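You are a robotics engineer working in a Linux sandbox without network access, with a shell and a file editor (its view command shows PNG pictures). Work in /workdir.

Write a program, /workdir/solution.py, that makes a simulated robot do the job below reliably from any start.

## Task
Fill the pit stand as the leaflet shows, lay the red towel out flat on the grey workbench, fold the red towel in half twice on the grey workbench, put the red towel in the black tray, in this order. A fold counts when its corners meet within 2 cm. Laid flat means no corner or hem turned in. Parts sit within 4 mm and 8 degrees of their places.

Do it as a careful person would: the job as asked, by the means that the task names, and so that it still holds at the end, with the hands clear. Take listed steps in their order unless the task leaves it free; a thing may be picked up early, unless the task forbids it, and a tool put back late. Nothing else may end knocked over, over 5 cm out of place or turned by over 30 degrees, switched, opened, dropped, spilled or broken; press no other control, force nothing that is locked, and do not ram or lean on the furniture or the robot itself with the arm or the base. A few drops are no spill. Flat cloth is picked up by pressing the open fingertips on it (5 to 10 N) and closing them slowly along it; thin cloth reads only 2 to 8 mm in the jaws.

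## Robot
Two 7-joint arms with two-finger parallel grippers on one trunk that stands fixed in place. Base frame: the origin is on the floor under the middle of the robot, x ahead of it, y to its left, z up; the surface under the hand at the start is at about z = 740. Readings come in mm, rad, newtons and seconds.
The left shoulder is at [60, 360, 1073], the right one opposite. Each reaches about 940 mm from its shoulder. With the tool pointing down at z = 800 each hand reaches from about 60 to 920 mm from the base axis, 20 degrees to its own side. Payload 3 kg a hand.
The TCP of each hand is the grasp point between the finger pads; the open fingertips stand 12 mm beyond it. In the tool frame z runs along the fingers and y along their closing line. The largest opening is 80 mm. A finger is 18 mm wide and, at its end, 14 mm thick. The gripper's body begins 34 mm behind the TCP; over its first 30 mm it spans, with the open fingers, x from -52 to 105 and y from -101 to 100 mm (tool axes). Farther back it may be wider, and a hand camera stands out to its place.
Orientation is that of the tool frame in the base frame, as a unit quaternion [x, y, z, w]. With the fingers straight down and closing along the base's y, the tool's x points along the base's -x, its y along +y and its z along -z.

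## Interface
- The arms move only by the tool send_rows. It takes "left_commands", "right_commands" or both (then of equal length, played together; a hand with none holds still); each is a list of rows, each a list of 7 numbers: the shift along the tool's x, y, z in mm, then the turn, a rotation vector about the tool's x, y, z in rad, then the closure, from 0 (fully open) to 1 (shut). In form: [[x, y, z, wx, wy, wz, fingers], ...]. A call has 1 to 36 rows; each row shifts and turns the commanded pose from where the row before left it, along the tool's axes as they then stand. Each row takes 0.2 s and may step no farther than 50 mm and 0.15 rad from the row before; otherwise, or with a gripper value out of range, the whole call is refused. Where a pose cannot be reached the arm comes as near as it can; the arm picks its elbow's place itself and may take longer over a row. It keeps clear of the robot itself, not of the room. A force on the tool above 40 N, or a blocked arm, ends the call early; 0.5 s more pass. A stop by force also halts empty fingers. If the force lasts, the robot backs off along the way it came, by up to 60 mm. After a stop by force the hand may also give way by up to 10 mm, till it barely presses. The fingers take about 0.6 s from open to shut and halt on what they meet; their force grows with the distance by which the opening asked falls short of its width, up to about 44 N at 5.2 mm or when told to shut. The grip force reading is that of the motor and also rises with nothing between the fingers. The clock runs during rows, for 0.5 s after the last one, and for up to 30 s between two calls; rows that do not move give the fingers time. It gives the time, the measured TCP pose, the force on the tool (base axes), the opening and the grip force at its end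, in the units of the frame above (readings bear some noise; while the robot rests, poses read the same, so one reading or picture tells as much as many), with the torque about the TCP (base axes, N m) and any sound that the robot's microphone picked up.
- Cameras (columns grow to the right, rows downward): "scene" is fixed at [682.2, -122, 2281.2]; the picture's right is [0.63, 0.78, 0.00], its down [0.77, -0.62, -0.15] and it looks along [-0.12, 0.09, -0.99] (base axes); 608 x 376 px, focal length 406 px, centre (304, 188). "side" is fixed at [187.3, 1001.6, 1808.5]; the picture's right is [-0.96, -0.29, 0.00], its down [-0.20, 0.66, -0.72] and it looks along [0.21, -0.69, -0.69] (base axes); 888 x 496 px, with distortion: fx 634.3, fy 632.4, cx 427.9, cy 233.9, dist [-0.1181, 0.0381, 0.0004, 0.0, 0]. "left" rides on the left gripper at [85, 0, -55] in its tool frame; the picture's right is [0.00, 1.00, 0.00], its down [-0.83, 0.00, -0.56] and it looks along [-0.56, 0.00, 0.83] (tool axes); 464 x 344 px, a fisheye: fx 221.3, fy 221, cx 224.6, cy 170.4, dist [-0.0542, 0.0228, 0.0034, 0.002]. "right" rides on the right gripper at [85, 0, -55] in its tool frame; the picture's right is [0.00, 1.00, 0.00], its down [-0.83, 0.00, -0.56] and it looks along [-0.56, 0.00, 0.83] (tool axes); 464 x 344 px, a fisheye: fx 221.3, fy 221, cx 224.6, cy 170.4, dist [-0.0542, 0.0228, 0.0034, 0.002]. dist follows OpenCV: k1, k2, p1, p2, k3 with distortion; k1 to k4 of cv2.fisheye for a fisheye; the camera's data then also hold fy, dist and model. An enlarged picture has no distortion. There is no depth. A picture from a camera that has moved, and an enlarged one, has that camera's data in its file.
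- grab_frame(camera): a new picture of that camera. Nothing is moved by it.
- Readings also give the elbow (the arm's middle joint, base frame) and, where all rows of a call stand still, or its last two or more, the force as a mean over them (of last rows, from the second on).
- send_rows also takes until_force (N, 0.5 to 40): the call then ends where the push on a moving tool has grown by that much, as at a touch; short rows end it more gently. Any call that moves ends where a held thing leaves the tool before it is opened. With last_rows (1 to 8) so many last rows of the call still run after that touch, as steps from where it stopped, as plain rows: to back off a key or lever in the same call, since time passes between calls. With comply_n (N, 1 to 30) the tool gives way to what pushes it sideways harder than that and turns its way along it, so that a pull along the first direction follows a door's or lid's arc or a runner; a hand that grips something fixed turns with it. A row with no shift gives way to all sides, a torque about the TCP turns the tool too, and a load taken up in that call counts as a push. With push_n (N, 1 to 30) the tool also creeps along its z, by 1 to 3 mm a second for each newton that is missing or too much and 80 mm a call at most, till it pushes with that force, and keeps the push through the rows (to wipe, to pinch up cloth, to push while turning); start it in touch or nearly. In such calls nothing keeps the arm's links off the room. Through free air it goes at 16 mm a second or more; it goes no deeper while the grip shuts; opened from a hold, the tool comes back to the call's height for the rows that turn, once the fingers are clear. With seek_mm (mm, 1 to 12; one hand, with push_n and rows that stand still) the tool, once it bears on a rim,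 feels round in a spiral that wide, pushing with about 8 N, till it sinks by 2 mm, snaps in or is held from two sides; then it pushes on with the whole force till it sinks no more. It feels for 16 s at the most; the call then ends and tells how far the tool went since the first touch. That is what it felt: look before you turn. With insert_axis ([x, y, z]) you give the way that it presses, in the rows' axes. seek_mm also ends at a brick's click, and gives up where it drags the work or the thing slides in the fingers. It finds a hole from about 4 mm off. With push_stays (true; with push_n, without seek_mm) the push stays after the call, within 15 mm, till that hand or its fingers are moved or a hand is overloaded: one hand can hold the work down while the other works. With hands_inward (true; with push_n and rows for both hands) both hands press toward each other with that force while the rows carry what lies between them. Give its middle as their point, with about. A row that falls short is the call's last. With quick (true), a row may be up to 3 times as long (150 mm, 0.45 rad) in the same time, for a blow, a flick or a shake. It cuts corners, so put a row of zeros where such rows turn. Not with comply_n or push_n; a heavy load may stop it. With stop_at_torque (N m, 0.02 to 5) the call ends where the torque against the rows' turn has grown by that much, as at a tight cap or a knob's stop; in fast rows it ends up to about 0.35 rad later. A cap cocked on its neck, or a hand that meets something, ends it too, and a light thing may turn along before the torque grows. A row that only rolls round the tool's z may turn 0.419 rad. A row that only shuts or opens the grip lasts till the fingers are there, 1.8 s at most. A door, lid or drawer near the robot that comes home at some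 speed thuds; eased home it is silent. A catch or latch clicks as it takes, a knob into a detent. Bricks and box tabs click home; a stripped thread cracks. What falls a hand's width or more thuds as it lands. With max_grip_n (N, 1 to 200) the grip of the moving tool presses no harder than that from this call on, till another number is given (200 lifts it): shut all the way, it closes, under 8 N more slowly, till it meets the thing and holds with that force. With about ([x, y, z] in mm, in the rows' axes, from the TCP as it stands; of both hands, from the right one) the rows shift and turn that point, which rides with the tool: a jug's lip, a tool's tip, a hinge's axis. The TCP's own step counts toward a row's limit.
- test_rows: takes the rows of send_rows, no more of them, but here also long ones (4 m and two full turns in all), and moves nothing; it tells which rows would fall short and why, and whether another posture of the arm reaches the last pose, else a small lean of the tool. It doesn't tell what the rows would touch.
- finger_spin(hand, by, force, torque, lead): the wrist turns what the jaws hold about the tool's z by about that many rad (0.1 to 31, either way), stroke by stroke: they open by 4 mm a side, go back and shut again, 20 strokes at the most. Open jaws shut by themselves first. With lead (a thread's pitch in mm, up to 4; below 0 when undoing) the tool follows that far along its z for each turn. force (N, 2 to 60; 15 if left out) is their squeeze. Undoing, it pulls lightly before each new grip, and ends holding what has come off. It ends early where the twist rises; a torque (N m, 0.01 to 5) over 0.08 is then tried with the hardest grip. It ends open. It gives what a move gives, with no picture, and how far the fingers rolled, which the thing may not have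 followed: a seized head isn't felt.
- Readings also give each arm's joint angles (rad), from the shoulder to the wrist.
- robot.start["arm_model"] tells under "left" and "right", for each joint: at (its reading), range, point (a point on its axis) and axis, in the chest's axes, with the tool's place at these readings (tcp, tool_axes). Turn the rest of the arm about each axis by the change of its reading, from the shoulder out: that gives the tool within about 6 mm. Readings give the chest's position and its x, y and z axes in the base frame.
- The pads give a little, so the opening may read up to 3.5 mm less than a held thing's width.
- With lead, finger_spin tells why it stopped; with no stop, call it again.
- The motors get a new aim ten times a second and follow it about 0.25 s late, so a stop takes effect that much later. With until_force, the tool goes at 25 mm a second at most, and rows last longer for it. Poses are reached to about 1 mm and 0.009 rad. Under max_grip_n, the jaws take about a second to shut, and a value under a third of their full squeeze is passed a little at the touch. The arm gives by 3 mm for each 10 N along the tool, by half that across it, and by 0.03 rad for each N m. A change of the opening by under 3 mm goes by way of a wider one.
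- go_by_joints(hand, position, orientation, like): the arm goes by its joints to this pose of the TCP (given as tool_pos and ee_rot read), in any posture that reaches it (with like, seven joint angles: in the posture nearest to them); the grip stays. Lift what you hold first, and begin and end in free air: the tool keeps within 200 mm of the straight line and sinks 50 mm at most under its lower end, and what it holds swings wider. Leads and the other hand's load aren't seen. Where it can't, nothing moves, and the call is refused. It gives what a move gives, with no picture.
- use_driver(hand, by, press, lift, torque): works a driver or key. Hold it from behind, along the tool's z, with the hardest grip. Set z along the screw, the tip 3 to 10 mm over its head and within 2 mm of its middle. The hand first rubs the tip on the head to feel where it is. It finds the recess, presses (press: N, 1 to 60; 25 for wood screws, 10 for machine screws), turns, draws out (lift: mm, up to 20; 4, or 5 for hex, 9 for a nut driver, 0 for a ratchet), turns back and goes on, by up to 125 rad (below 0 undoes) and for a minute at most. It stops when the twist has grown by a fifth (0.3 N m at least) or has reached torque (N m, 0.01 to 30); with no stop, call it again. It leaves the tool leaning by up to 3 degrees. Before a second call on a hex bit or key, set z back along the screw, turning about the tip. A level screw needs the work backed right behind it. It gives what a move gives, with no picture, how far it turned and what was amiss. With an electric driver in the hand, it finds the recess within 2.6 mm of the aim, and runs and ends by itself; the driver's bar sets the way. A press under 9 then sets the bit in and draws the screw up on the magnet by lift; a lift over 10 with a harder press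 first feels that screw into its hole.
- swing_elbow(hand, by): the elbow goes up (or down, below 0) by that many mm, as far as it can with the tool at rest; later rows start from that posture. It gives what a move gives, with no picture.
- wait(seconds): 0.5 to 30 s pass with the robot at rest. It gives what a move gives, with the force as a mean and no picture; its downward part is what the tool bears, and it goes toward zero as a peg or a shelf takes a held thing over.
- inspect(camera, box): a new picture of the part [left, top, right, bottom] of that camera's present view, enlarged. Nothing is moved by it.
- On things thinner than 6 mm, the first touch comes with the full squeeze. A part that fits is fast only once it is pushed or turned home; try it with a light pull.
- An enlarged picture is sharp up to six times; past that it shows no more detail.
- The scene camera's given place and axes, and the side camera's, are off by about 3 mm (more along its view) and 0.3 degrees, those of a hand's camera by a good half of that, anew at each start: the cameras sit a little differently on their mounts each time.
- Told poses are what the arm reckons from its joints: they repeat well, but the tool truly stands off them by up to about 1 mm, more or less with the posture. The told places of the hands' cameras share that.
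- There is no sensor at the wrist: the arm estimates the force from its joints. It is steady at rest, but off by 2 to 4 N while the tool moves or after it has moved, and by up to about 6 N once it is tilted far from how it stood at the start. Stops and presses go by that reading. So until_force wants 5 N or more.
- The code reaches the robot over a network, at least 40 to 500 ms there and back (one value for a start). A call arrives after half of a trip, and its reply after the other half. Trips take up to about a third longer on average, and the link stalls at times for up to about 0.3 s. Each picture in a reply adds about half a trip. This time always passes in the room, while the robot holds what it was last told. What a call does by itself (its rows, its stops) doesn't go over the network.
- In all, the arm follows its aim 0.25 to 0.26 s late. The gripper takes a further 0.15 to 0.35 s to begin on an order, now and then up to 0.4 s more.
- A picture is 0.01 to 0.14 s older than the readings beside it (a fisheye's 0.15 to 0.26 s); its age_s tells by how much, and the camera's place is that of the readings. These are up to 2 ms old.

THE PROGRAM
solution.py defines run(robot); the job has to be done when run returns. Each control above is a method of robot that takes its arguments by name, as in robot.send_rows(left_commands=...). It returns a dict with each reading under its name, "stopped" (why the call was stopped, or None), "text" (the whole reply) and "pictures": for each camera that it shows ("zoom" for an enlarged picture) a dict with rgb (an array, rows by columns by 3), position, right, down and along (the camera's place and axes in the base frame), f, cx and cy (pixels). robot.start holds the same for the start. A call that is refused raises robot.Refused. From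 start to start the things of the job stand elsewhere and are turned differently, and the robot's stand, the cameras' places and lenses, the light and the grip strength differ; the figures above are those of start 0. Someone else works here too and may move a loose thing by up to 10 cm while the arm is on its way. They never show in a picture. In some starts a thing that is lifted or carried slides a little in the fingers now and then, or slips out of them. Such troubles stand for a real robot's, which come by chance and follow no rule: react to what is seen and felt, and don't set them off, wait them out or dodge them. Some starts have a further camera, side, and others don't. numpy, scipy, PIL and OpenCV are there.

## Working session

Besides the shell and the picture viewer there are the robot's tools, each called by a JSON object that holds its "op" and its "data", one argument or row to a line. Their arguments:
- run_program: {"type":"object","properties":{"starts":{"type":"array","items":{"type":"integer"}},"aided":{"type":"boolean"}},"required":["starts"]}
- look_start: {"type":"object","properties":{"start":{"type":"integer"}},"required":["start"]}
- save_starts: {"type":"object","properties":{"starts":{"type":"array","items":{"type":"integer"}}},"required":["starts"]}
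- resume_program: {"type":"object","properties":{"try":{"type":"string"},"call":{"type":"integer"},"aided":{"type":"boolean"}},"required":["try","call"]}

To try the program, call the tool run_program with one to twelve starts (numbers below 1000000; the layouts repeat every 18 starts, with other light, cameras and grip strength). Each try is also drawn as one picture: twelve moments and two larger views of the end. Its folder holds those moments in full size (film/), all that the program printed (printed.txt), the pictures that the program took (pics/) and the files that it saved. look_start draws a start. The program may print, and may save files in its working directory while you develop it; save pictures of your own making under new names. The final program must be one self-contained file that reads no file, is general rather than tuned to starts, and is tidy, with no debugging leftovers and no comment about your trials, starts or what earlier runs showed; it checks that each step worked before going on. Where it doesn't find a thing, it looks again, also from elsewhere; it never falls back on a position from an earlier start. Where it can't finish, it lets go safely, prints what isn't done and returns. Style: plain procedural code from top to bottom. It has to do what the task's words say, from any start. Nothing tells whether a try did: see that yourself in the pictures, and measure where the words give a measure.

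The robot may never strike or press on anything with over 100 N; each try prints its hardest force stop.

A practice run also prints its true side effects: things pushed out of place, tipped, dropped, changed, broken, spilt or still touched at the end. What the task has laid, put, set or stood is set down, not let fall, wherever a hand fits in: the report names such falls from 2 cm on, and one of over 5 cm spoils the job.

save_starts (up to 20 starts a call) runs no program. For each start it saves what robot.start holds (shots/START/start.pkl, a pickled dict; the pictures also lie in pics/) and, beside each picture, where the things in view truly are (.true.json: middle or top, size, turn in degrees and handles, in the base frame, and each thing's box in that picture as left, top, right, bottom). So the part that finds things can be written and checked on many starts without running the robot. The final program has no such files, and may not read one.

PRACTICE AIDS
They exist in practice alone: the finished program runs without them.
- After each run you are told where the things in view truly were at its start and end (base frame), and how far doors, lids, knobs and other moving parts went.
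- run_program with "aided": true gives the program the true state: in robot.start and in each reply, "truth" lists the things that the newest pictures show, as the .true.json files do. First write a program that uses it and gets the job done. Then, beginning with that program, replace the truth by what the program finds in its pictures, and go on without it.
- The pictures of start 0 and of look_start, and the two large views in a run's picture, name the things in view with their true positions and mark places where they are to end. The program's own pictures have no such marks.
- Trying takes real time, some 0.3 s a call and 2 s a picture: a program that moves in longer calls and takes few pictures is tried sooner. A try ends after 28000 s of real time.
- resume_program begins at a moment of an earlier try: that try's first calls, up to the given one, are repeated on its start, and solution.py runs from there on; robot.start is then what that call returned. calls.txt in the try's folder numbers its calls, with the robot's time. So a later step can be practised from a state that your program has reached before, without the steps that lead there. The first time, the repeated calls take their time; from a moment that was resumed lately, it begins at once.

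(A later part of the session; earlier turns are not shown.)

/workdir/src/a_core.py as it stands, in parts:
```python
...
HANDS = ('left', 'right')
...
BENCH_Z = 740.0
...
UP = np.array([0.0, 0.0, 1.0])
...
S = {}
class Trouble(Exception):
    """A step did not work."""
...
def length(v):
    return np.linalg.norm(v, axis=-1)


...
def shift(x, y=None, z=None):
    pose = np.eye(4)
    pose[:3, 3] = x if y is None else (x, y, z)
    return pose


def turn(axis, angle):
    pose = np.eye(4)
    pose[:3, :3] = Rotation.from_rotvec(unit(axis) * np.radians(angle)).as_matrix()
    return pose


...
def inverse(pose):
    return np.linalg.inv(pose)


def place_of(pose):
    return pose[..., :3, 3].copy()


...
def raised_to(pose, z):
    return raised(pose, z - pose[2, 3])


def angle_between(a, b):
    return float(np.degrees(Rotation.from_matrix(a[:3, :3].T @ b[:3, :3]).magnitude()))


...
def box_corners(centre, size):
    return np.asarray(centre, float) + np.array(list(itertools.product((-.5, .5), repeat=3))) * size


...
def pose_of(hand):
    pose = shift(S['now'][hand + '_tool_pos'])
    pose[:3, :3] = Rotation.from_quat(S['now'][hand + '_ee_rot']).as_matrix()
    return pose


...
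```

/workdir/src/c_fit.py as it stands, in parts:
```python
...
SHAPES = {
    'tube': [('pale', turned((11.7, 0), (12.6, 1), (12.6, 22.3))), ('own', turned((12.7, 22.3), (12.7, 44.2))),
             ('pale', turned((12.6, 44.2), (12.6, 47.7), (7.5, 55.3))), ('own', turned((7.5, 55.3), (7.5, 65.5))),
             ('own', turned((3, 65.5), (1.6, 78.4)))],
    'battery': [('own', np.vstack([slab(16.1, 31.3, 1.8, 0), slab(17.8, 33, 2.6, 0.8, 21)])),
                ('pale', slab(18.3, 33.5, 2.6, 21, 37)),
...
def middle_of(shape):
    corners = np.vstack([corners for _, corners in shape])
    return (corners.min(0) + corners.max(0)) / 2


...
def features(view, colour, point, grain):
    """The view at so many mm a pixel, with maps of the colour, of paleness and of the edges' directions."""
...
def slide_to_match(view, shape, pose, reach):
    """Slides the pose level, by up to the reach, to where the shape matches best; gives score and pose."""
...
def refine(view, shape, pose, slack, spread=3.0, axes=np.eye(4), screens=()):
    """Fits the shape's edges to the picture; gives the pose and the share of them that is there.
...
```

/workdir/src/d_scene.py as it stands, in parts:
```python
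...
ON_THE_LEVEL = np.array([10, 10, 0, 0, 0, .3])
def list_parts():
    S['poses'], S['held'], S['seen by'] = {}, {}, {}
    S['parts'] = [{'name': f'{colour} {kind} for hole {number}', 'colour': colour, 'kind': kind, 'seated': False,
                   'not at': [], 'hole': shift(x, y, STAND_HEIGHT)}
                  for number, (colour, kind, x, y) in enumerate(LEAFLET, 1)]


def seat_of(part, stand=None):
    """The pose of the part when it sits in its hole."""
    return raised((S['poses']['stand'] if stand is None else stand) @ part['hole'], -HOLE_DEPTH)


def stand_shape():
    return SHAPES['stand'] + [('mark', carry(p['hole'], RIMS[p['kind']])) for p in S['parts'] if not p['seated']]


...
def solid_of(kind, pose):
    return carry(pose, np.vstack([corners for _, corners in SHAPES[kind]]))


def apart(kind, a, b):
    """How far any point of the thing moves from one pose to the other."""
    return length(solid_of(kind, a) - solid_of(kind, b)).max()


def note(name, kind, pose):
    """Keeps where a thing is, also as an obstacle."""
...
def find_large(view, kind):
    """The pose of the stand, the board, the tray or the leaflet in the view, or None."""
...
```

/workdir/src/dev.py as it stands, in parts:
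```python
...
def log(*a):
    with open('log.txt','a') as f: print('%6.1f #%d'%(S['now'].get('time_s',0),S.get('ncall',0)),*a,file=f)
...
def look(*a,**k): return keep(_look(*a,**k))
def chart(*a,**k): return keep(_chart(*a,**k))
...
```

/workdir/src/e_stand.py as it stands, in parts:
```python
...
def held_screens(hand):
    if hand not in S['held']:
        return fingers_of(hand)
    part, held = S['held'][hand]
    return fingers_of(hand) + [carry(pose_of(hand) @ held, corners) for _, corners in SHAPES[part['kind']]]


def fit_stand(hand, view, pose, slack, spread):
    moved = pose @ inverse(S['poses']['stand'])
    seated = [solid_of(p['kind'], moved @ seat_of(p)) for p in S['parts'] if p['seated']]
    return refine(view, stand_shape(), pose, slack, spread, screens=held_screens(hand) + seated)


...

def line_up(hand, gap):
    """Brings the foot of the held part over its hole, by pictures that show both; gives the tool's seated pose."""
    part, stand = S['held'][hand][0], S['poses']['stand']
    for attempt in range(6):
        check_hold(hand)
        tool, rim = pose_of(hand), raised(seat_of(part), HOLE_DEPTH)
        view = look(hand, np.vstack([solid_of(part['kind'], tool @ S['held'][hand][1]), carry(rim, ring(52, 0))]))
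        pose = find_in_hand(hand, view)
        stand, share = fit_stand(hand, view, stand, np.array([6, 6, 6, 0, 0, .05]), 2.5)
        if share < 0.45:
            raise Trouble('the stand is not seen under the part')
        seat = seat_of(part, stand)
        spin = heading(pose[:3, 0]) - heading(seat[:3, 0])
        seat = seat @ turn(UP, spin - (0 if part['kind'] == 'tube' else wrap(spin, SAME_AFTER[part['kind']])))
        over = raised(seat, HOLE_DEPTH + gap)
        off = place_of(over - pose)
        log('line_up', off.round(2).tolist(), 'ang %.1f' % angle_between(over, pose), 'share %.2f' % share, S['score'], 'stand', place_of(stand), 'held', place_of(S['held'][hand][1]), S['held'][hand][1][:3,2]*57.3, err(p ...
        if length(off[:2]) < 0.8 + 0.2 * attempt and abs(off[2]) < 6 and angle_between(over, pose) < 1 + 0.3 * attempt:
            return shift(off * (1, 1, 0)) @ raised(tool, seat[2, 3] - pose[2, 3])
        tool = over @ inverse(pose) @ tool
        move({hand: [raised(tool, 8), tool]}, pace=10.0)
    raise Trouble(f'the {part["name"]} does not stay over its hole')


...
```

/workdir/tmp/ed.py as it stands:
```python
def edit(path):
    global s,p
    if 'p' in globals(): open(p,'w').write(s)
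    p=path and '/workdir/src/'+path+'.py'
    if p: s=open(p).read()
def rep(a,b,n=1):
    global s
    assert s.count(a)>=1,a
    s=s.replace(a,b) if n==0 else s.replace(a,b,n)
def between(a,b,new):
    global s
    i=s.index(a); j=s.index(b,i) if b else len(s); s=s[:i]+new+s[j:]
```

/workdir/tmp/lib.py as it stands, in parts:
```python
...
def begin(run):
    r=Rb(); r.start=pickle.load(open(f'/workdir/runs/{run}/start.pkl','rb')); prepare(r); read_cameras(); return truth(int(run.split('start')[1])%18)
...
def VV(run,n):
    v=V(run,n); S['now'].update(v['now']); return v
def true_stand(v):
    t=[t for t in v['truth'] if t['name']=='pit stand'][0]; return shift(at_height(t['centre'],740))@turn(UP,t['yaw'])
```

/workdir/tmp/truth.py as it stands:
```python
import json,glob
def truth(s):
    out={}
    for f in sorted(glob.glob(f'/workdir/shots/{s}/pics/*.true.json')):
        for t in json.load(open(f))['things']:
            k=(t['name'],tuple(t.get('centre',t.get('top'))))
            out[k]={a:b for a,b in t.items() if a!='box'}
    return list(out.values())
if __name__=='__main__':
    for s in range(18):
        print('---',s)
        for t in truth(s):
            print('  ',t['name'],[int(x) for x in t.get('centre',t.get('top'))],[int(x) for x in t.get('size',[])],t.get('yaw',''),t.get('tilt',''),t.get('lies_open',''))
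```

```bash
cd /workdir && cat src/x0.py | head -110; python3 -c "
exec(open('tmp/truth.py').read())
for t in truth(0):
    if 'towel' in t['name'] or 'tray' in t['name']: print(t)
"
```

```text
import numpy as np, cv2, pickle, time
from scipy.spatial.transform import Rotation as Rot
np.set_printoptions(precision=1, suppress=True, linewidth=200)
S = {}
GRIP = {'left': 80., 'right': 80.}
def note(r):
    S.update(r)
    for l in r['text'].split('\n'):
        if not l.startswith(('left_','right_','time_s','chest','left joints','right joints','stopped in row')) and len(l)>6: print('  >>',l[:330])
    return r
def pose(h):
    return np.array(S[h+'_tool_pos'],float), Rot.from_quat(S[h+'_ee_rot']).as_matrix()
def rv(v): return Rot.from_rotvec(v).as_matrix()
def rz(a): return rv([0,0,a])
DOWN=np.diag([-1.,1,-1])
def down(yaw_deg=0, lean_deg=0, toward_deg=0):
    t=np.radians(toward_deg)
    return rv(np.radians(lean_deg)*np.array([-np.sin(t),np.cos(t),0]))@rz(np.radians(yaw_deg))@DOWN
def move(robot, step=40, turn=0.13, left=None, right=None, **kw):
    paths={h:p for h,p in (('left',left),('right',right)) if p}
    cur={h:(*pose(h),GRIP[h]) for h in paths}; rows={h:[] for h in paths}
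    for k in range(len(next(iter(paths.values())))):
        n=1; tg={}
        for h in paths:
            w=list(paths[h][k])+[None]*3
            tg[h]=tuple(cur[h][i] if w[i] is None else np.array(w[i],float) for i in range(3))
            n=max(n,np.linalg.norm(tg[h][0]-cur[h][0])/step,Rot.from_matrix(cur[h][1].T@tg[h][1]).magnitude()/turn, w[3] or 1)
        n=int(np.ceil(n))
        for h in paths:
            p0,R0,g0=cur[h]; p1,R1,g1=tg[h]; w=Rot.from_matrix(R0.T@R1).as_rotvec()/n
            for i in range(n):
                rows[h].append([*((R0@rv(w*i)).T@(p1-p0)/n),*w,float(np.clip(1-(g0+(g1-g0)*(i+1)/n)/80,0,1))])
            cur[h]=tg[h]
    for i in range(0,len(next(iter(rows.values()))),36):
        r=note(robot.send_rows(**{h+'_commands':[[float(x) for x in q] for q in rows[h][i:i+36]] for h in paths},**kw))
        if r['stopped']:
            ('as much' in r['stopped']) or print('stopped:',r['stopped'][:100]); break
    for h in paths: GRIP[h]=float(cur[h][2])
    return r
def project(p,P):
    q=(np.asarray(P,float)-p['position'])@np.array([p['right'],p['down'],p['along']]).T
    if p.get('model')=='fisheye':
        r=np.hypot(q[...,0],q[...,1])+1e-9; t=np.arctan2(r,q[...,2]); k=p['dist']
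        s=t*(1+k[0]*t**2+k[1]*t**4+k[2]*t**6+k[3]*t**8)/r; x,y=q[...,0]*s,q[...,1]*s
    else:
        x,y=q[...,0]/q[...,2],q[...,1]/q[...,2]
        if p.get('model')=='radial':
            k=p['dist']; r2=x*x+y*y; s=1+k[0]*r2+k[1]*r2*r2; x,y=x*s,y*s
    return np.stack([p['cx']+p['f']*x,p['cy']+p.get('fy',p['f'])*y],-1)
def camera_now(robot,c):
    p=dict(robot.start0['pictures'][c])
    if c in ('left','right'):
        P,R=pose(c); p.update(position=P+R@[85,0,-55],right=R@[0,1,0],down=R@[-.8272,0,-.5619],along=R@[-.5619,0,.8272])
    return p
def zoom(robot,c,pts):
    p=camera_now(robot,c); u=project(p,np.array(pts,float)); h,w=p['rgb'].shape[:2]
    lo=np.clip(u.min(0),0,[w-12,h-12]); hi=np.clip(u.max(0),lo+12,[w,h])
    r=robot.inspect(camera=c,box=[int(x) for x in (*lo,*hi)]); S['truth']=r.get('truth'); return r['pictures']['zoom']
def box(x0,x1,y0,y1,z=740): return [[x,y,z] for x in (x0,x1) for y in (y0,y1)]
def thing(n):
    return next((t for t in S['truth'] if t['name']==n),None)
PARK={'left':([170,720,1000],down(60)),'right':([150,-10,1000],down(60))}
def st(h,tag=''):
    print(tag,'t',S['time_s'],h,np.array(S[h+'_tool_pos']),'F',S[h+'_ft_force'],'w',S[h+'_width'],'gf',S[h+'_gripper_force'],'q',S[h+'_joint angles'],'el',S[h+'_elbow'])
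def ortho(p,x0,x1,y0,y1,z,res=1.):
    X,Y=np.meshgrid(np.arange(x0,x1,res),np.arange(y0,y1,res),indexing='ij')
    u=project(p,np.stack([X,Y,np.full_like(X,z)],-1)).astype(np.float32)
    return cv2.remap(p['rgb'],u[...,0],u[...,1],cv2.INTER_LINEAR),X,Y
def red(im):
    f=im.astype(float)+4; return (f[...,0]>1.45*f[...,1])&(f[...,1]<1.35*f[...,2])
unit=lambda v:np.asarray(v,float)/np.linalg.norm(v)
def tw(robot,tag,c='scene',pts=None):
    zoom(robot,c,pts or box(400,900,-450,100)); t=thing('red towel'); print(tag,S['time_s'],t and (np.array(t['own_corners']).astype(int).tolist(),t['lies_open'],t['top_z'])); return t
def corners(): return np.array(thing('red towel')['own_corners'])[:,:2]
def ang(v): return np.degrees(np.arctan2(v[1],v[0]))
def dirv(a): return np.array([np.cos(np.radians(a)),np.sin(np.radians(a))])
def pinch(robot,g,op=44,force=7,z=766):
    g={h:(xy-12*R[:2,2],R) for h,(xy,R) in g.items()}
    move(robot,**{h:[([*xy,830],R,op),([*xy,z],R,op,3)] for h,(xy,R) in g.items()})
    move(robot,push_n=force,**{h:[(None,None,op,6),(None,None,0,1),(None,None,0,3)] for h in g})
    print('pinch',[(S[h+'_tool_pos'][2],S[h+'_width']) for h in g])
def begin(robot):
    note(robot.start); robot.start0={'pictures':{}}
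    for c in ('scene','right','left','side'):
        r=robot.grab_frame(camera=c); robot.start0['pictures'][c]=r['pictures'][c]
    note(robot.wait(seconds=0.5))
    for h in GRIP: GRIP[h]=S[h+'_width'] if S[h+'_gripper_force']<5 else 0.
def fold(robot,g,H,tag,tilt=0,inset=16,over=0,zend=764,op=44,view=None,z0=766,force=7):
    # g: hand -> (a,b,R): a point on the edge, b its goal
    view=view or box(500,840,-310,40)
    pinch(robot,{h:(a+inset*unit(b-a),R) for h,(a,b,R) in g.items()},op,force,z0)
    pts={h:[] for h in g}
    for h,(a,b,R) in g.items():
        u=unit(b-a); L=np.linalg.norm(b-a)+over
        for t in np.linspace(0,1,13)[1:]:
            s=inset+(L-inset)*(1-np.cos(np.pi*t))/2; z=757+(zend-757)*t+H*np.sin(np.pi*t)
            Rt=rv(np.radians(tilt)*t*np.array([-u[1],u[0],0]))@R
            pts[h].append(([*(a+s*u-12*R[:2,2]),z],Rt))
    move(robot,step=25,**{h:p[:6] for h,p in pts.items()}); tw(robot,tag+'mid','right',[pose('right')[0]+d for d in box(-110,110,-110,110,-70)])
    move(robot,step=25,**{h:p[6:] for h,p in pts.items()}); tw(robot,tag+'end','right',[pose('right')[0]+d for d in box(-50,50,-50,50,-10)])
    move(robot,**{h:[(None,None,24,1)] for h in g})
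    move(robot,step=15,**{h:[(pose(h)[0]+[*(u*15),12],None),(pose(h)[0]+[*(u*15),80],g[h][2])] for h in g})
    away(robot,g)
    tw(robot,tag+'done','side',view)
def away(robot,g):
    move(robot,**{h:[([450,300,1000],down(0)),PARK['left']] if h=='left' else [([400,-330,950],down(0)),(None,)] for h in g})
--- 0
   pit stand [379, 261, 751] [210, 104, 22] -93.0 0 
   red oil tube [669, 347, 785] [25, 25, 78] -147.0 0 
   yellow oil tube [491, 424, 779] [25, 25, 78] -97.0 0 
   green oil tube [648, 20, 779] [25, 25, 78] -144.0 0 
   hard case battery [595, -4, 769] [18, 33, 58] 101.0 0 
   hard case battery [709, 110, 769] [18, 33, 58] 22.0 0 
   purple nut driver [546, 240, 754] [19, 16, 92] -90.0 90 
   orange nut driver [546, 336, 754] [19, 16, 92] -90.0 90 
   teal nut driver [546, 144, 754] [19, 16, 92] -90.0 90 
   pink nut driver [546, 288, 754] [19, 16, 92] -90.0 90 
   silver nut driver [546, 192, 754] [19, 16, 92] -90.0 90 
   red towel [719, -340, 758] []   0.38
   grey workbench [720, -10, 740] [1230, 820] 90.0  
   towel tray [438, -352, 744] [214, 204] -89.0  
   pit kit board [580, 240, 743] [240, 180, 6] -90.0 0 
   black tray [438, -352, 755] [220, 210, 30] -89.0 0 
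--- 1
   pit stand [455, 257, 751] [210, 104, 22] -100.0 0 
   red oil tube [576, -14, 779] [25, 25, 78] -140.0 0 
   yellow oil tube [736, 9, 779] [25, 25, 78] 77.0 0 
   green oil tube [426, 83, 779] [25, 25, 78] 127.0 0 
   hard case battery [610, -66, 769] [18, 33, 58] 3.0 0 
   hard case battery [776, 153, 769] [18, 33, 58] -141.0 0 
   purple nut driver [596, 190, 754] [19, 16, 92] -90.0 90 
   orange nut driver [596, 286, 754] [19, 16, 92] -90.0 90 
   teal nut driver [596, 94, 754] [19, 16, 92] -90.0 90 
   pink nut driver [596, 238, 754] [19, 16, 92] -90.0 90 
   silver nut driver [596, 142, 754] [19, 16, 92] -90.0 90 
   red towel [773, -359, 759] []   0.39
   grey workbench [770, -60, 740] [1230, 820] 90.0  
   towel tray [493, -435, 744] [214, 204] -85.0  
   pit kit board [630, 190, 743] [240, 180, 6] -90.0 0 
   black tray [493, -435, 755] [220, 210, 30] -85.0 0 
--- 2
   pit stand [446, 336, 751] [210, 104, 22] -101.0 0 
   red oil tube [754, 160, 779] [25, 25, 78] -25.0 0 
   yellow oil tube [591, 508, 779] [25, 25, 78] -92.0 0 
   green oil tube [744, 327, 779] [25, 25, 78] 42.0 0 
   hard case battery [530, 484, 769] [18, 33, 58] -163.0 0 
   hard case battery [687, 141, 769] [18, 33, 58] -6.0 0 
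   purple nut driver [596, 290, 754] [19, 16, 92] -90.0 90 
   orange nut driver [596, 386, 754] [19, 16, 92] -90.0 90 
   teal nut driver [596, 194, 754] [19, 16, 92] -90.0 90 
   pink nut driver [596, 338, 754] [19, 16, 92] -90.0 90 
   silver nut driver [596, 242, 754] [19, 16, 92] -90.0 90 
   red towel [778, -360, 759] []   0.38
   grey workbench [770, 40, 740] [1230, 820] 90.0  
   towel tray [489, -333, 744] [214, 204] -89.0  
   black tray [489, -333, 755] [220, 210, 30] -89.0 0 
   pit kit board [630, 290, 743] [240, 180, 6] -90.0 0 
--- 3
   pit stand [326, 386, 751] [210, 104, 22] -86.0 0 
   red oil tube [520, 205, 779] [25, 25, 78] -15.0 0 
   yellow oil tube [646, 308, 779] [25, 25, 78] 105.0 0 
   green oil tube [576, 413, 785] [25, 25, 78] -38.0 0 
   hard case battery [683, 375, 769] [18, 33, 58] 145.0 0 
   hard case battery [410, 178, 769] [18, 33, 58] -75.0 0 
   purple nut driver [496, 340, 754] [19, 16, 92] -90.0 90 
   orange nut driver [496, 436, 754] [19, 16, 92] -90.0 90 
   teal nut driver [496, 244, 754] [19, 16, 92] -90.0 90 
   pink nut driver [496, 388, 754] [19, 16, 92] -90.0 90 
   silver nut driver [496, 292, 754] [19, 16, 92] -90.0 90 
   red towel [700, -229, 759] []   0.42
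   grey workbench [670, 90, 740] [1230, 820] 90.0  
   towel tray [393, -282, 744] [214, 204] -96.0  
   pit kit board [530, 340, 743] [240, 180, 6] -90.0 0 
   pit stand leaflet [840, 264, 873] [420, 193, 265] -95.0 0 
--- 4
   pit stand [387, 262, 751] [210, 104, 22] -97.0 0 
   red oil tube [724, 90, 779] [25, 25, 78] 100.0 0 
   yellow oil tube [573, 404, 779] [25, 25, 78] 76.0 0 
   green oil tube [717, 183, 779] [25, 25, 78] -37.0 0 
   hard case battery [543, 86, 769] [18, 33, 58] -61.0 0 
   hard case battery [718, 257, 769] [18, 33, 58] 145.0 0 
   purple nut driver [546, 240, 754] [19, 16, 92] -90.0 90 
   orange nut driver [546, 336, 754] [19, 16, 92] -90.0 90 
   teal nut driver [546, 144, 754] [19, 16, 92] -90.0 90 
   pink nut driver [546, 288, 754] [19, 16, 92] -90.0 90 
   silver nut driver [546, 192, 754] [19, 16, 92] -90.0 90 
   red towel [735, -366, 758] []   0.36
   grey workbench [720, -10, 740] [1230, 820] 90.0  
   towel tray [435, -377, 744] [214, 204] -91.0  
   pit kit board [580, 240, 743] [240, 180, 6] -90.0 0 
   black tray [435, -377, 755] [220, 210, 30] -91.0 0 
--- 5
   pit stand [332, 299, 751] [210, 104, 22] -95.0 0 
   red oil tube [669, 175, 779] [25, 25, 78] 86.0 0 
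   yellow oil tube [480, 156, 779] [25, 25, 78] 0.0 0 
   green oil tube [673, 223, 779] [25, 25, 78] 12.0 0 
   hard case battery [586, 377, 775] [18, 33, 58] -158.0 0 
   hard case battery [650, 355, 769] [18, 33, 58] 6.0 0 
   purple nut driver [496, 290, 754] [19, 16, 92] -90.0 90 
   orange nut driver [496, 386, 754] [19, 16, 92] -90.0 90 
   teal nut driver [496, 194, 754] [19, 16, 92] -90.0 90 
   pink nut driver [496, 338, 754] [19, 16, 92] -90.0 90 
   silver nut driver [496, 242, 754] [19, 16, 92] -90.0 90 
   red towel [686, -277, 758] []   0.37
   grey workbench [670, 40, 740] [1230, 820] 90.0  
   towel tray [397, -271, 744] [214, 204] -80.0  
   pit kit board [530, 290, 743] [240, 180, 6] -90.0 0 
   pit stand leaflet [835, 201, 873] [420, 193, 265] -95.0 0 
--- 6
   pit stand [347, 393, 751] [210, 104, 22] -91.0 0 
   red oil tube [540, 24, 779] [25, 25, 78] 47.0 0 
   yellow oil tube [662, 339, 779] [25, 25, 78] -126.0 0 
   green oil tube [667, 289, 779] [25, 25, 78] -157.0 0 
   hard case battery [601, 156, 769] [18, 33, 58] 86.0 0 
   hard case battery [394, 214, 769] [18, 33, 58] 71.0 0 
   purple nut driver [496, 290, 754] [19, 16, 92] -90.0 90 
   orange nut driver [496, 386, 754] [19, 16, 92] -90.0 90 
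   teal nut driver [496, 194, 754] [19, 16, 92] -90.0 90 
   pink nut driver [496, 338, 754] [19, 16, 92] -90.0 90 
   silver nut driver [496, 242, 754] [19, 16, 92] -90.0 90 
   red towel [681, -319, 758] []   0.36
   grey workbench [670, 40, 740] [1230, 820] 90.0  
   towel tray [382, -278, 744] [214, 204] -92.0  
   pit kit board [530, 290, 743] [240, 180, 6] -90.0 0 
   black tray [382, -278, 755] [220, 210, 30] -92.0 0 
--- 7
   pit stand [394, 264, 751] [210, 104, 22] -85.0 0 
   red oil tube [500, 91, 779] [25, 25, 78] 121.0 0 
   yellow oil tube [577, 465, 779] [25, 25, 78] -32.0 0 
   green oil tube [559, 64, 779] [25, 25, 78] 178.0 0 
   hard case battery [669, 254, 775] [18, 33, 58] 131.0 0 
   hard case battery [704, 344, 769] [18, 33, 58] -167.0 0 
   purple nut driver [546, 240, 754] [19, 16, 92] -90.0 90 
   orange nut driver [546, 336, 754] [19, 16, 92] -90.0 90 
   teal nut driver [546, 144, 754] [19, 16, 92] -90.0 90 
   pink nut driver [546, 288, 754] [19, 16, 92] -90.0 90 
   silver nut driver [546, 192, 754] [19, 16, 92] -90.0 90 
   red towel [723, -408, 759] []   0.35
   grey workbench [720, -10, 740] [1230, 820] 90.0  
   towel tray [438, -249, 744] [214, 204] -93.0  
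   black tray [438, -249, 755] [220, 210, 30] -93.0 0 
   pit kit board [580, 240, 743] [240, 180, 6] -90.0 0 
--- 8
   pit stand [436, 435, 751] [210, 104, 22] -81.0 0 
   red oil tube [534, 42, 779] [25, 25, 78] -47.0 0 
   yellow oil tube [592, 502, 779] [25, 25, 78] -127.0 0 
   green oil tube [678, 362, 785] [25, 25, 78] 145.0 0 
   hard case battery [504, 181, 769] [18, 33, 58] -31.0 0 
   hard case battery [536, 504, 769] [18, 33, 58] 175.0 0 
   purple nut driver [596, 340, 754] [19, 16, 92] -88.0 90 
   orange nut driver [593, 436, 754] [19, 16, 92] -88.0 90 
   teal nut driver [600, 244, 754] [19, 16, 92] -88.0 90 
   pink nut driver [595, 388, 754] [19, 16, 92] -88.0 90 
   silver nut driver [598, 292, 754] [19, 16, 92] -88.0 90 
   red towel [791, -252, 758] []   0.38
   grey workbench [770, 90, 740] [1230, 820] 90.0  
   towel tray [515, -200, 744] [214, 204] -85.0  
   black tray [515, -200, 755] [220, 210, 30] -85.0 0 
   pit kit board [630, 342, 743] [240, 180, 6] -88.0 0 
--- 9
   pit stand [355, 290, 751] [210, 104, 22] -90.0 0 
   red oil tube [630, 122, 779] [25, 25, 78] 15.0 0 
   yellow oil tube [665, 214, 779] [25, 25, 78] 144.0 0 
   green oil tube [678, 304, 779] [25, 25, 78] 95.0 0 
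   hard case battery [275, 328, 769] [18, 33, 58] 21.0 0 
   hard case battery [681, 389, 769] [18, 33, 58] 72.0 0 
   purple nut driver [496, 290, 754] [19, 16, 92] -90.0 90 
   orange nut driver [496, 386, 754] [19, 16, 92] -90.0 90 
   teal nut driver [496, 194, 754] [19, 16, 92] -90.0 90 
   pink nut driver [496, 338, 754] [19, 16, 92] -90.0 90 
   silver nut driver [496, 242, 754] [19, 16, 92] -90.0 90 
   red towel [686, -309, 758] []   0.37
   grey workbench [670, 40, 740] [1230, 820] 90.0  
   towel tray [395, -267, 744] [214, 204] -87.0  
   pit kit board [530, 290, 743] [240, 180, 6] -90.0 0 
   black tray [395, -267, 755] [220, 210, 30] -87.0 0 
--- 10
   pit stand [338, 290, 751] [210, 104, 22] -95.0 0 
   red oil tube [637, 399, 779] [25, 25, 78] -152.0 0 
   yellow oil tube [581, 153, 779] [25, 25, 78] 77.0 0 
   green oil tube [492, 132, 779] [25, 25, 78] 115.0 0 
   hard case battery [588, 93, 769] [18, 33, 58] -4.0 0 
   hard case battery [677, 289, 769] [18, 33, 58] 3.0 0 
   purple nut driver [496, 340, 754] [19, 16, 92] -90.0 90 
   orange nut driver [496, 436, 754] [19, 16, 92] -90.0 90 
   teal nut driver [496, 244, 754] [19, 16, 92] -90.0 90 
   pink nut driver [496, 388, 754] [19, 16, 92] -90.0 90 
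   silver nut driver [496, 292, 754] [19, 16, 92] -90.0 90 
   red towel [680, -238, 760] []   0.37
   grey workbench [670, 90, 740] [1230, 820] 90.0  
   towel tray [394, -277, 744] [214, 204] -84.0  
   pit kit board [530, 340, 743] [240, 180, 6] -90.0 0 
   black tray [394, -277, 755] [220, 210, 30] -84.0 0 
--- 11
   pit stand [407, 298, 751] [210, 104, 22] -95.0 0 
   red oil tube [706, 58, 779] [25, 25, 78] -171.0 0 
   yellow oil tube [693, 219, 779] [25, 25, 78] -133.0 0 
   green oil tube [598, 27, 779] [25, 25, 78] 68.0 0 
   hard case battery [521, 443, 769] [18, 33, 58] 21.0 0 
   hard case battery [711, 327, 769] [18, 33, 58] -136.0 0 
   purple nut driver [546, 240, 754] [19, 16, 92] -90.0 90 
   orange nut driver [546, 336, 754] [19, 16, 92] -90.0 90 
   teal nut driver [546, 144, 754] [19, 16, 92] -90.0 90 
   pink nut driver [546, 288, 754] [19, 16, 92] -90.0 90 
   silver nut driver [546, 192, 754] [19, 16, 92] -90.0 90 
   red towel [717, -341, 759] []   0.37
   grey workbench [720, -10, 740] [1230, 820] 90.0  
   towel tray [446, -360, 744] [214, 204] -95.0  
   pit kit board [580, 240, 743] [240, 180, 6] -90.0 0 
   black tray [446, -360, 755] [220, 210, 30] -95.0 0 
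--- 12
   pit stand [458, 304, 751] [210, 104, 22] 82.0 0 
   red oil tube [488, 3, 779] [25, 25, 78] 92.0 0 
   yellow oil tube [756, 224, 779] [25, 25, 78] 127.0 0 
   green oil tube [678, 88, 779] [25, 25, 78] -8.0 0 
   hard case battery [777, 343, 769] [18, 33, 58] 23.0 0 
   hard case battery [702, 137, 756] [18, 33, 58] 154.0 90 
   purple nut driver [596, 290, 754] [19, 16, 92] -90.0 90 
   orange nut driver [596, 386, 754] [19, 16, 92] -90.0 90 
   teal nut driver [596, 194, 754] [19, 16, 92] -90.0 90 
   pink nut driver [596, 338, 754] [19, 16, 92] -90.0 90 
   silver nut driver [596, 242, 754] [19, 16, 92] -90.0 90 
   red towel [786, -249, 758] []   0.37
   grey workbench [770, 40, 740] [1230, 820] 90.0  
   towel tray [500, -246, 744] [214, 204] -84.0  
   pit kit board [630, 290, 743] [240, 180, 6] -90.0 0 
   black tray [500, -246, 755] [220, 210, 30] -84.0 0 
--- 13
   pit stand [368, 272, 751] [210, 104, 22] -88.0 0 
   red oil tube [518, 3, 779] [25, 25, 78] -6.0 0 
   yellow oil tube [515, 455, 779] [25, 25, 78] -14.0 0 
   green oil tube [648, 81, 779] [25, 25, 78] 54.0 0 
   hard case battery [409, 6, 769] [18, 33, 58] -154.0 0 
   hard case battery [575, 189, 775] [18, 33, 58] 45.0 0 
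   purple nut driver [496, 240, 754] [19, 16, 92] -90.0 90 
   orange nut driver [496, 336, 754] [19, 16, 92] -90.0 90 
   teal nut driver [496, 144, 754] [19, 16, 92] -90.0 90 
   pink nut driver [496, 288, 754] [19, 16, 92] -90.0 90 
   silver nut driver [496, 192, 754] [19, 16, 92] -90.0 90 
   red towel [695, -327, 760] []   0.33
   grey workbench [670, -10, 740] [1230, 820] 90.0  
   towel tray [389, -389, 744] [214, 204] -90.0  
   pit kit board [530, 240, 743] [240, 180, 6] -90.0 0 
   pit stand leaflet [815, 144, 873] [420, 193, 265] -87.0 0 
--- 14
   pit stand [364, 344, 751] [210, 104, 22] -94.0 0 
   red oil tube [275, 341, 779] [25, 25, 78] 6.0 0 
   yellow oil tube [518, 110, 779] [25, 25, 78] -44.0 0 
   green oil tube [676, 372, 779] [25, 25, 78] -170.0 0 
   hard case battery [615, 252, 775] [18, 33, 58] -147.0 0 
   hard case battery [646, 452, 769] [18, 33, 58] 162.0 0 
   purple nut driver [496, 340, 754] [19, 16, 92] -90.0 90 
   orange nut driver [496, 436, 754] [19, 16, 92] -90.0 90 
   teal nut driver [496, 244, 754] [19, 16, 92] -90.0 90 
   pink nut driver [496, 388, 754] [19, 16, 92] -90.0 90 
   silver nut driver [496, 292, 754] [19, 16, 92] -90.0 90 
   red towel [682, -316, 759] []   0.34
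   grey workbench [670, 90, 740] [1230, 820] 90.0  
   towel tray [397, -284, 744] [214, 204] -87.0  
   pit kit board [530, 340, 743] [240, 180, 6] -90.0 0 
   pit stand leaflet [822, 242, 873] [420, 193, 265] -95.0 0 
--- 15
   pit stand [351, 114, 751] [210, 104, 22] -102.0 0 
   red oil tube [364, 268, 779] [25, 25, 78] 78.0 0 
   yellow oil tube [423, 361, 779] [25, 25, 78] -43.0 0 
   green oil tube [670, 334, 753] [25, 25, 78] -80.0 90 
   hard case battery [648, 236, 769] [18, 33, 58] -18.0 0 
   hard case battery [614, 44, 769] [18, 33, 58] 69.0 0 
   purple nut driver [496, 190, 754] [19, 16, 92] -90.0 90 
   orange nut driver [496, 286, 754] [19, 16, 92] -90.0 90 
   teal nut driver [496, 94, 754] [19, 16, 92] -90.0 90 
   pink nut driver [496, 238, 754] [19, 16, 92] -90.0 90 
   silver nut driver [496, 142, 754] [19, 16, 92] -90.0 90 
   red towel [692, -433, 758] []   0.37
   grey workbench [670, -60, 740] [1230, 820] 90.0  
   towel tray [413, -332, 744] [214, 204] -93.0  
   black tray [413, -332, 755] [220, 210, 30] -93.0 0 
   pit stand leaflet [822, 93, 873] [420, 193, 265] -95.0 0 
--- 16
   pit stand [383, 282, 751] [210, 104, 22] -92.0 0 
   red oil tube [546, 433, 779] [25, 25, 78] 160.0 0 
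   yellow oil tube [561, 4, 779] [25, 25, 78] 46.0 0 
   green oil tube [719, 118, 779] [25, 25, 78] 142.0 0 
   hard case battery [704, 366, 749] [18, 33, 58] 130.0 90 
   hard case battery [724, 289, 769] [18, 33, 58] 86.0 0 
   purple nut driver [546, 240, 754] [19, 16, 92] -90.0 90 
   orange nut driver [546, 336, 754] [19, 16, 92] -90.0 90 
   teal nut driver [546, 144, 754] [19, 16, 92] -90.0 90 
   pink nut driver [546, 288, 754] [19, 16, 92] -90.0 90 
   silver nut driver [546, 192, 754] [19, 16, 92] -90.0 90 
   red towel [731, -392, 758] []   0.38
   grey workbench [720, -10, 740] [1230, 820] 90.0  
   towel tray [436, -356, 744] [214, 204] -90.0  
   pit kit board [580, 240, 743] [240, 180, 6] -90.0 0 
   pit stand leaflet [888, 154, 873] [420, 193, 265] -83.0 0 
--- 17
   pit stand [342, 185, 751] [210, 104, 22] 82.0 0 
   red oil tube [655, 54, 779] [25, 25, 78] -23.0 0 
   yellow oil tube [660, 168, 779] [25, 25, 78] 30.0 0 
   green oil tube [602, 191, 785] [25, 25, 78] -96.0 0 
   hard case battery [383, 349, 769] [18, 33, 58] 97.0 0 
   hard case battery [556, -6, 769] [18, 33, 58] 130.0 0 
   purple nut driver [496, 190, 754] [19, 16, 92] -90.0 90 
   orange nut driver [496, 286, 754] [19, 16, 92] -90.0 90 
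   teal nut driver [496, 94, 754] [19, 16, 92] -90.0 90 
   pink nut driver [496, 238, 754] [19, 16, 92] -90.0 90 
   silver nut driver [496, 142, 754] [19, 16, 92] -90.0 90 
   red towel [671, -391, 759] []   0.38
   grey workbench [670, -60, 740] [1230, 820] 90.0  
   towel tray [386, -367, 744] [214, 204] -92.0  
   black tray [386, -367, 755] [220, 210, 30] -92.0 0 
   pit kit board [530, 190, 743] [240, 180, 6] -90.0 0 
{'name': 'red towel', 'centre': [719.0, -340.0, 758.0], 'corners': [[656.0, -265.0, 744.0], [649.0, -436.0, 752.0], [859.0, -381.0, 744.0], [773.0, -217.0, 761.0]], 'top_z': 798.0, 'own_corners': [[694.0, -332.0, 743.0], [641.0, -430.0, 743.0], [859.0, -381.0, 744.0], [698.0, -188.0, 744.0]], 'lies_open': 0.38}
{'name': 'towel tray', 'top': [438.0, -352.0, 744.0], 'size': [214.0, 204.0], 'yaw': -89.0}
{'name': 'black tray', 'centre': [438.0, -352.0, 755.0], 'size': [220.0, 210.0, 30.0], 'yaw': -89.0, 'tilt': 0, 'foot_top_z': [740.0, 770.0]}
```

```bash
cd /workdir && cat > tmp/e1.py <<'EOF'
exec(open('/workdir/tmp/ed.py').read())
edit('e_stand')
between('def fit_stand(','def line_up(','''def fit_stand(hand, view, pose, reach):
    """The pose of the stand near this one, and the share of its edges that the view shows there."""
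    shape = stand_shape()
    maps = features(view, 'blue', place_of(pose), 1.4)
    slid = [slide_to_match(maps, shape, pose @ turn(UP, spin), reach) for spin in np.linspace(-reach, reach, 5) / 6]
    fits = []
    for start in (pose, max(slid, key=lambda entry: entry[0])[1]):
        seated = [solid_of(p['kind'], seat_of(p, start)) for p in S['parts'] if p['seated']]
        start, _ = refine(view, shape, start, ON_THE_LEVEL, 2.5, screens=held_screens(hand) + seated)
        fits.append(refine(view, shape, start, np.array([3, 3, 1, 0, 0, .03]), 1.0, screens=held_screens(hand) + seated))
    return max(fits, key=lambda fit: fit[1])


def look_at_stand(hand):
    """Finds the stand anew from the hand; tells how far it is from where it was thought to be."""
    before = S['poses']['stand']
    view = look(hand, box_corners(place_of(before), (240, 240, 20)))
    pose, share = fit_stand(hand, view, before, 20)
    if share < 0.72:
        found = find_large(chart(hand, (before[:2, 3] - 250).astype(int), (before[:2, 3] + 250).astype(int), 1.2), 'stand')
        if found is not None:
            found = min(found, found @ turn(UP, 180), key=lambda p: angle_between(p, before))
            view = look(hand, box_corners(place_of(found), (240, 240, 20)))
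            pose, share = max((pose, share), fit_stand(hand, view, found, 20), key=lambda fit: fit[1])
    if share < 0.5:
        raise Trouble('the stand is not seen')
    note('stand', 'stand', raised_to(pose, BENCH_Z))
    return apart('stand', pose, before)


''')
rep("stand, share = fit_stand(hand, view, stand, np.array([6, 6, 6, 0, 0, .05]), 2.5)","stand, share = fit_stand(hand, view, stand, 6)")
edit(None)
EOF
python3 tmp/e1.py
cat > tmp/q10.py <<'EOF'
exec(open('/workdir/tmp/lib.py').read())
for run in sys.argv[1:]:
    begin(run); list_parts()
    L=[l.split() for l in open(f'/workdir/runs/{run}/log.txt')]; L=[w for w in L if len(w)>2 and w[2] in('view','PART','line_up','held','find','sits','taker','calibrate')]
    k=0; R={'wide':[], 'lu':[]}
    for i,w in enumerate(L[:-2]):
        if w[2]=='PART': k=int(w[-1])-1
        if w[2]!='view': continue
        kind='lu' if L[i+1][2]=='line_up' else 'wide' if (L[i+1][2]=='view' and L[i+2][2]=='line_up') or L[i+1][2]=='PART' and k==0 else None
        if not kind: continue
        v=VV(run,int(w[3])); hand=v['camera']
        if hand not in HANDS: continue
        try: T=true_stand(v)
        except IndexError: continue
        for j,p in enumerate(S['parts']): p['seated']=j<k
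        S['held']={}
        part=S['parts'][k]; tool=pose_of(hand)
        ts=[t for t in v['truth'] if part['kind'] in t['name'] and length(t['centre']-place_of(tool))<60]
        if ts: S['held'][hand]=(part,inverse(tool)@shift(ts[0]['centre'])@turn(UP,ts[0]['yaw'])@shift(-middle_of(SHAPES[part['kind']])))
        rng=np.random.default_rng(i); m=(3 if kind=='lu' else 12)
        prior=T@shift(*rng.uniform(-m,m,2),0)@turn(UP,rng.uniform(-m,m)/6)
        t0=time.time(); pose,share=fit_stand(hand,v,prior,6 if kind=='lu' else 20)
        e=place_of(seat_of(part,pose)-seat_of(part,T)); R[kind].append([length(e[:2]),e[2],share,time.time()-t0])
        if length(e[:2])>2.5 or share<.72: print(run,w[3],kind,k,e,'%.2f'%share)
    for kk,r in R.items(): r=np.array(r); print(run,kk,len(r),r.mean(0),r.min(0),r.max(0))
EOF
export OMP_NUM_THREADS=1; python3 tmp/q10.py 018_start36 018_start48 > tmp/o1 & python3 tmp/q10.py 018_start51 018_start45; wait; cat tmp/o1
```

```text
018_start51 22 lu 1 [0.67 0.04 0.2 ] 0.56
018_start51 23 lu 1 [0.57 0.71 0.41] 0.51
018_start51 35 wide 2 [ 0.39 -2.58 -1.05] 0.92
018_start51 36 lu 2 [-0.95 -3.26 -2.18] 0.62
018_start51 37 lu 2 [-0.84 -2.37 -2.72] 0.64
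018_start51 50 lu 4 [0.41 0.72 1.97] 0.72
018_start51 51 lu 4 [-0.   -0.83  1.69] 0.71
018_start51 59 lu 5 [ 2.85 -0.34 -0.23] 0.56
018_start51 69 lu 6 [0.68 2.5  0.35] 0.97
018_start51 wide 9 [ 1.18 -0.19  0.87  0.32] [ 0.4  -1.05  0.77  0.25] [2.61 0.57 0.93 0.38]
018_start51 lu 13 [ 1.49 -0.15  0.73  0.24] [ 0.19 -2.72  0.51  0.19] [3.4  2.05 0.97 0.29]
018_start45 48 lu 1 [ 0.17  0.49 -0.48] 0.55
018_start45 wide 11 [ 0.9  -0.39  0.85  0.33] [ 0.17 -1.04  0.75  0.26] [1.42 0.01 0.94 0.4 ]
018_start45 lu 10 [ 1.12 -0.02  0.76  0.24] [ 0.52 -0.48  0.55  0.21] [1.75 1.35 0.9  0.27]
018_start36 15 lu 1 [ 1.36  0.24 -0.09] 0.58
018_start36 16 lu 1 [ 0.89  0.88 -0.16] 0.56
018_start36 22 lu 2 [-1.07 -0.88 -2.04] 0.61
018_start36 23 lu 2 [ 0.39 -1.04 -1.69] 0.68
018_start36 24 lu 2 [-0.63 -0.78 -1.89] 0.65
018_start36 53 wide 6 [-2.42 -1.57 -0.05] 0.92
018_start36 54 lu 6 [-2.04 -1.5  -1.18] 0.87
018_start36 wide 11 [ 1.57 -0.22  0.9   0.31] [ 0.31 -1.11  0.75  0.24] [2.89 0.93 0.93 0.41]
018_start36 lu 18 [ 1.64 -0.38  0.8   0.24] [ 1.01 -2.33  0.56  0.19] [2.53 1.9  0.96 0.29]
018_start48 9 lu 0 [ 3.39 -0.12 -2.25] 0.79
018_start48 18 lu 1 [ 0.54 -1.68  0.19] 0.52
018_start48 24 lu 2 [ 0.41 -0.64  0.72] 0.67
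018_start48 43 lu 4 [2.53 1.4  1.74] 0.77
018_start48 44 lu 4 [2.44 1.63 1.15] 0.74
018_start48 62 lu 6 [-0.98  4.37  0.12] 0.92
018_start48 90 lu 9 [2.36 0.92 0.06] 0.95
018_start48 91 lu 9 [2.79 0.97 0.74] 0.94
018_start48 92 lu 9 [2.6  1.03 0.74] 0.95
018_start48 wide 11 [1.48 0.29 0.89 0.3 ] [ 0.51 -1.37  0.79  0.23] [2.46 1.29 0.94 0.4 ]
018_start48 lu 18 [2.33 0.59 0.84 0.22] [ 0.76 -2.25  0.52  0.18] [4.48 2.04 0.95 0.3 ]
```

```bash
cd /workdir && sed -e 's/^        if length(e\[:2\])>2.5.*/        if (run[-2:],w[3]) in WANT: ims.append(cv2.resize(draw(bgr(v),v,stand_shape(),pose),None,fx=520\/v["rgb"].shape[1],fy=520\/v["rgb"].shape[1],interpolation=cv2.INTER_AREA))/' -e "s/^for run in sys.argv\[1:\]:/ims=[]; WANT=[('48','62'),('48','9'),('48','43'),('51','36'),('51','22'),('51','59')]\nfor run in sys.argv[1:]:/" -e 's/^    for kk,r in R.*//' tmp/q10.py > tmp/q11.py; echo "show(ims,3)" >> tmp/q11.py; python3 tmp/q11.py 018_start48 018_start51
```

```text
(no output)
```

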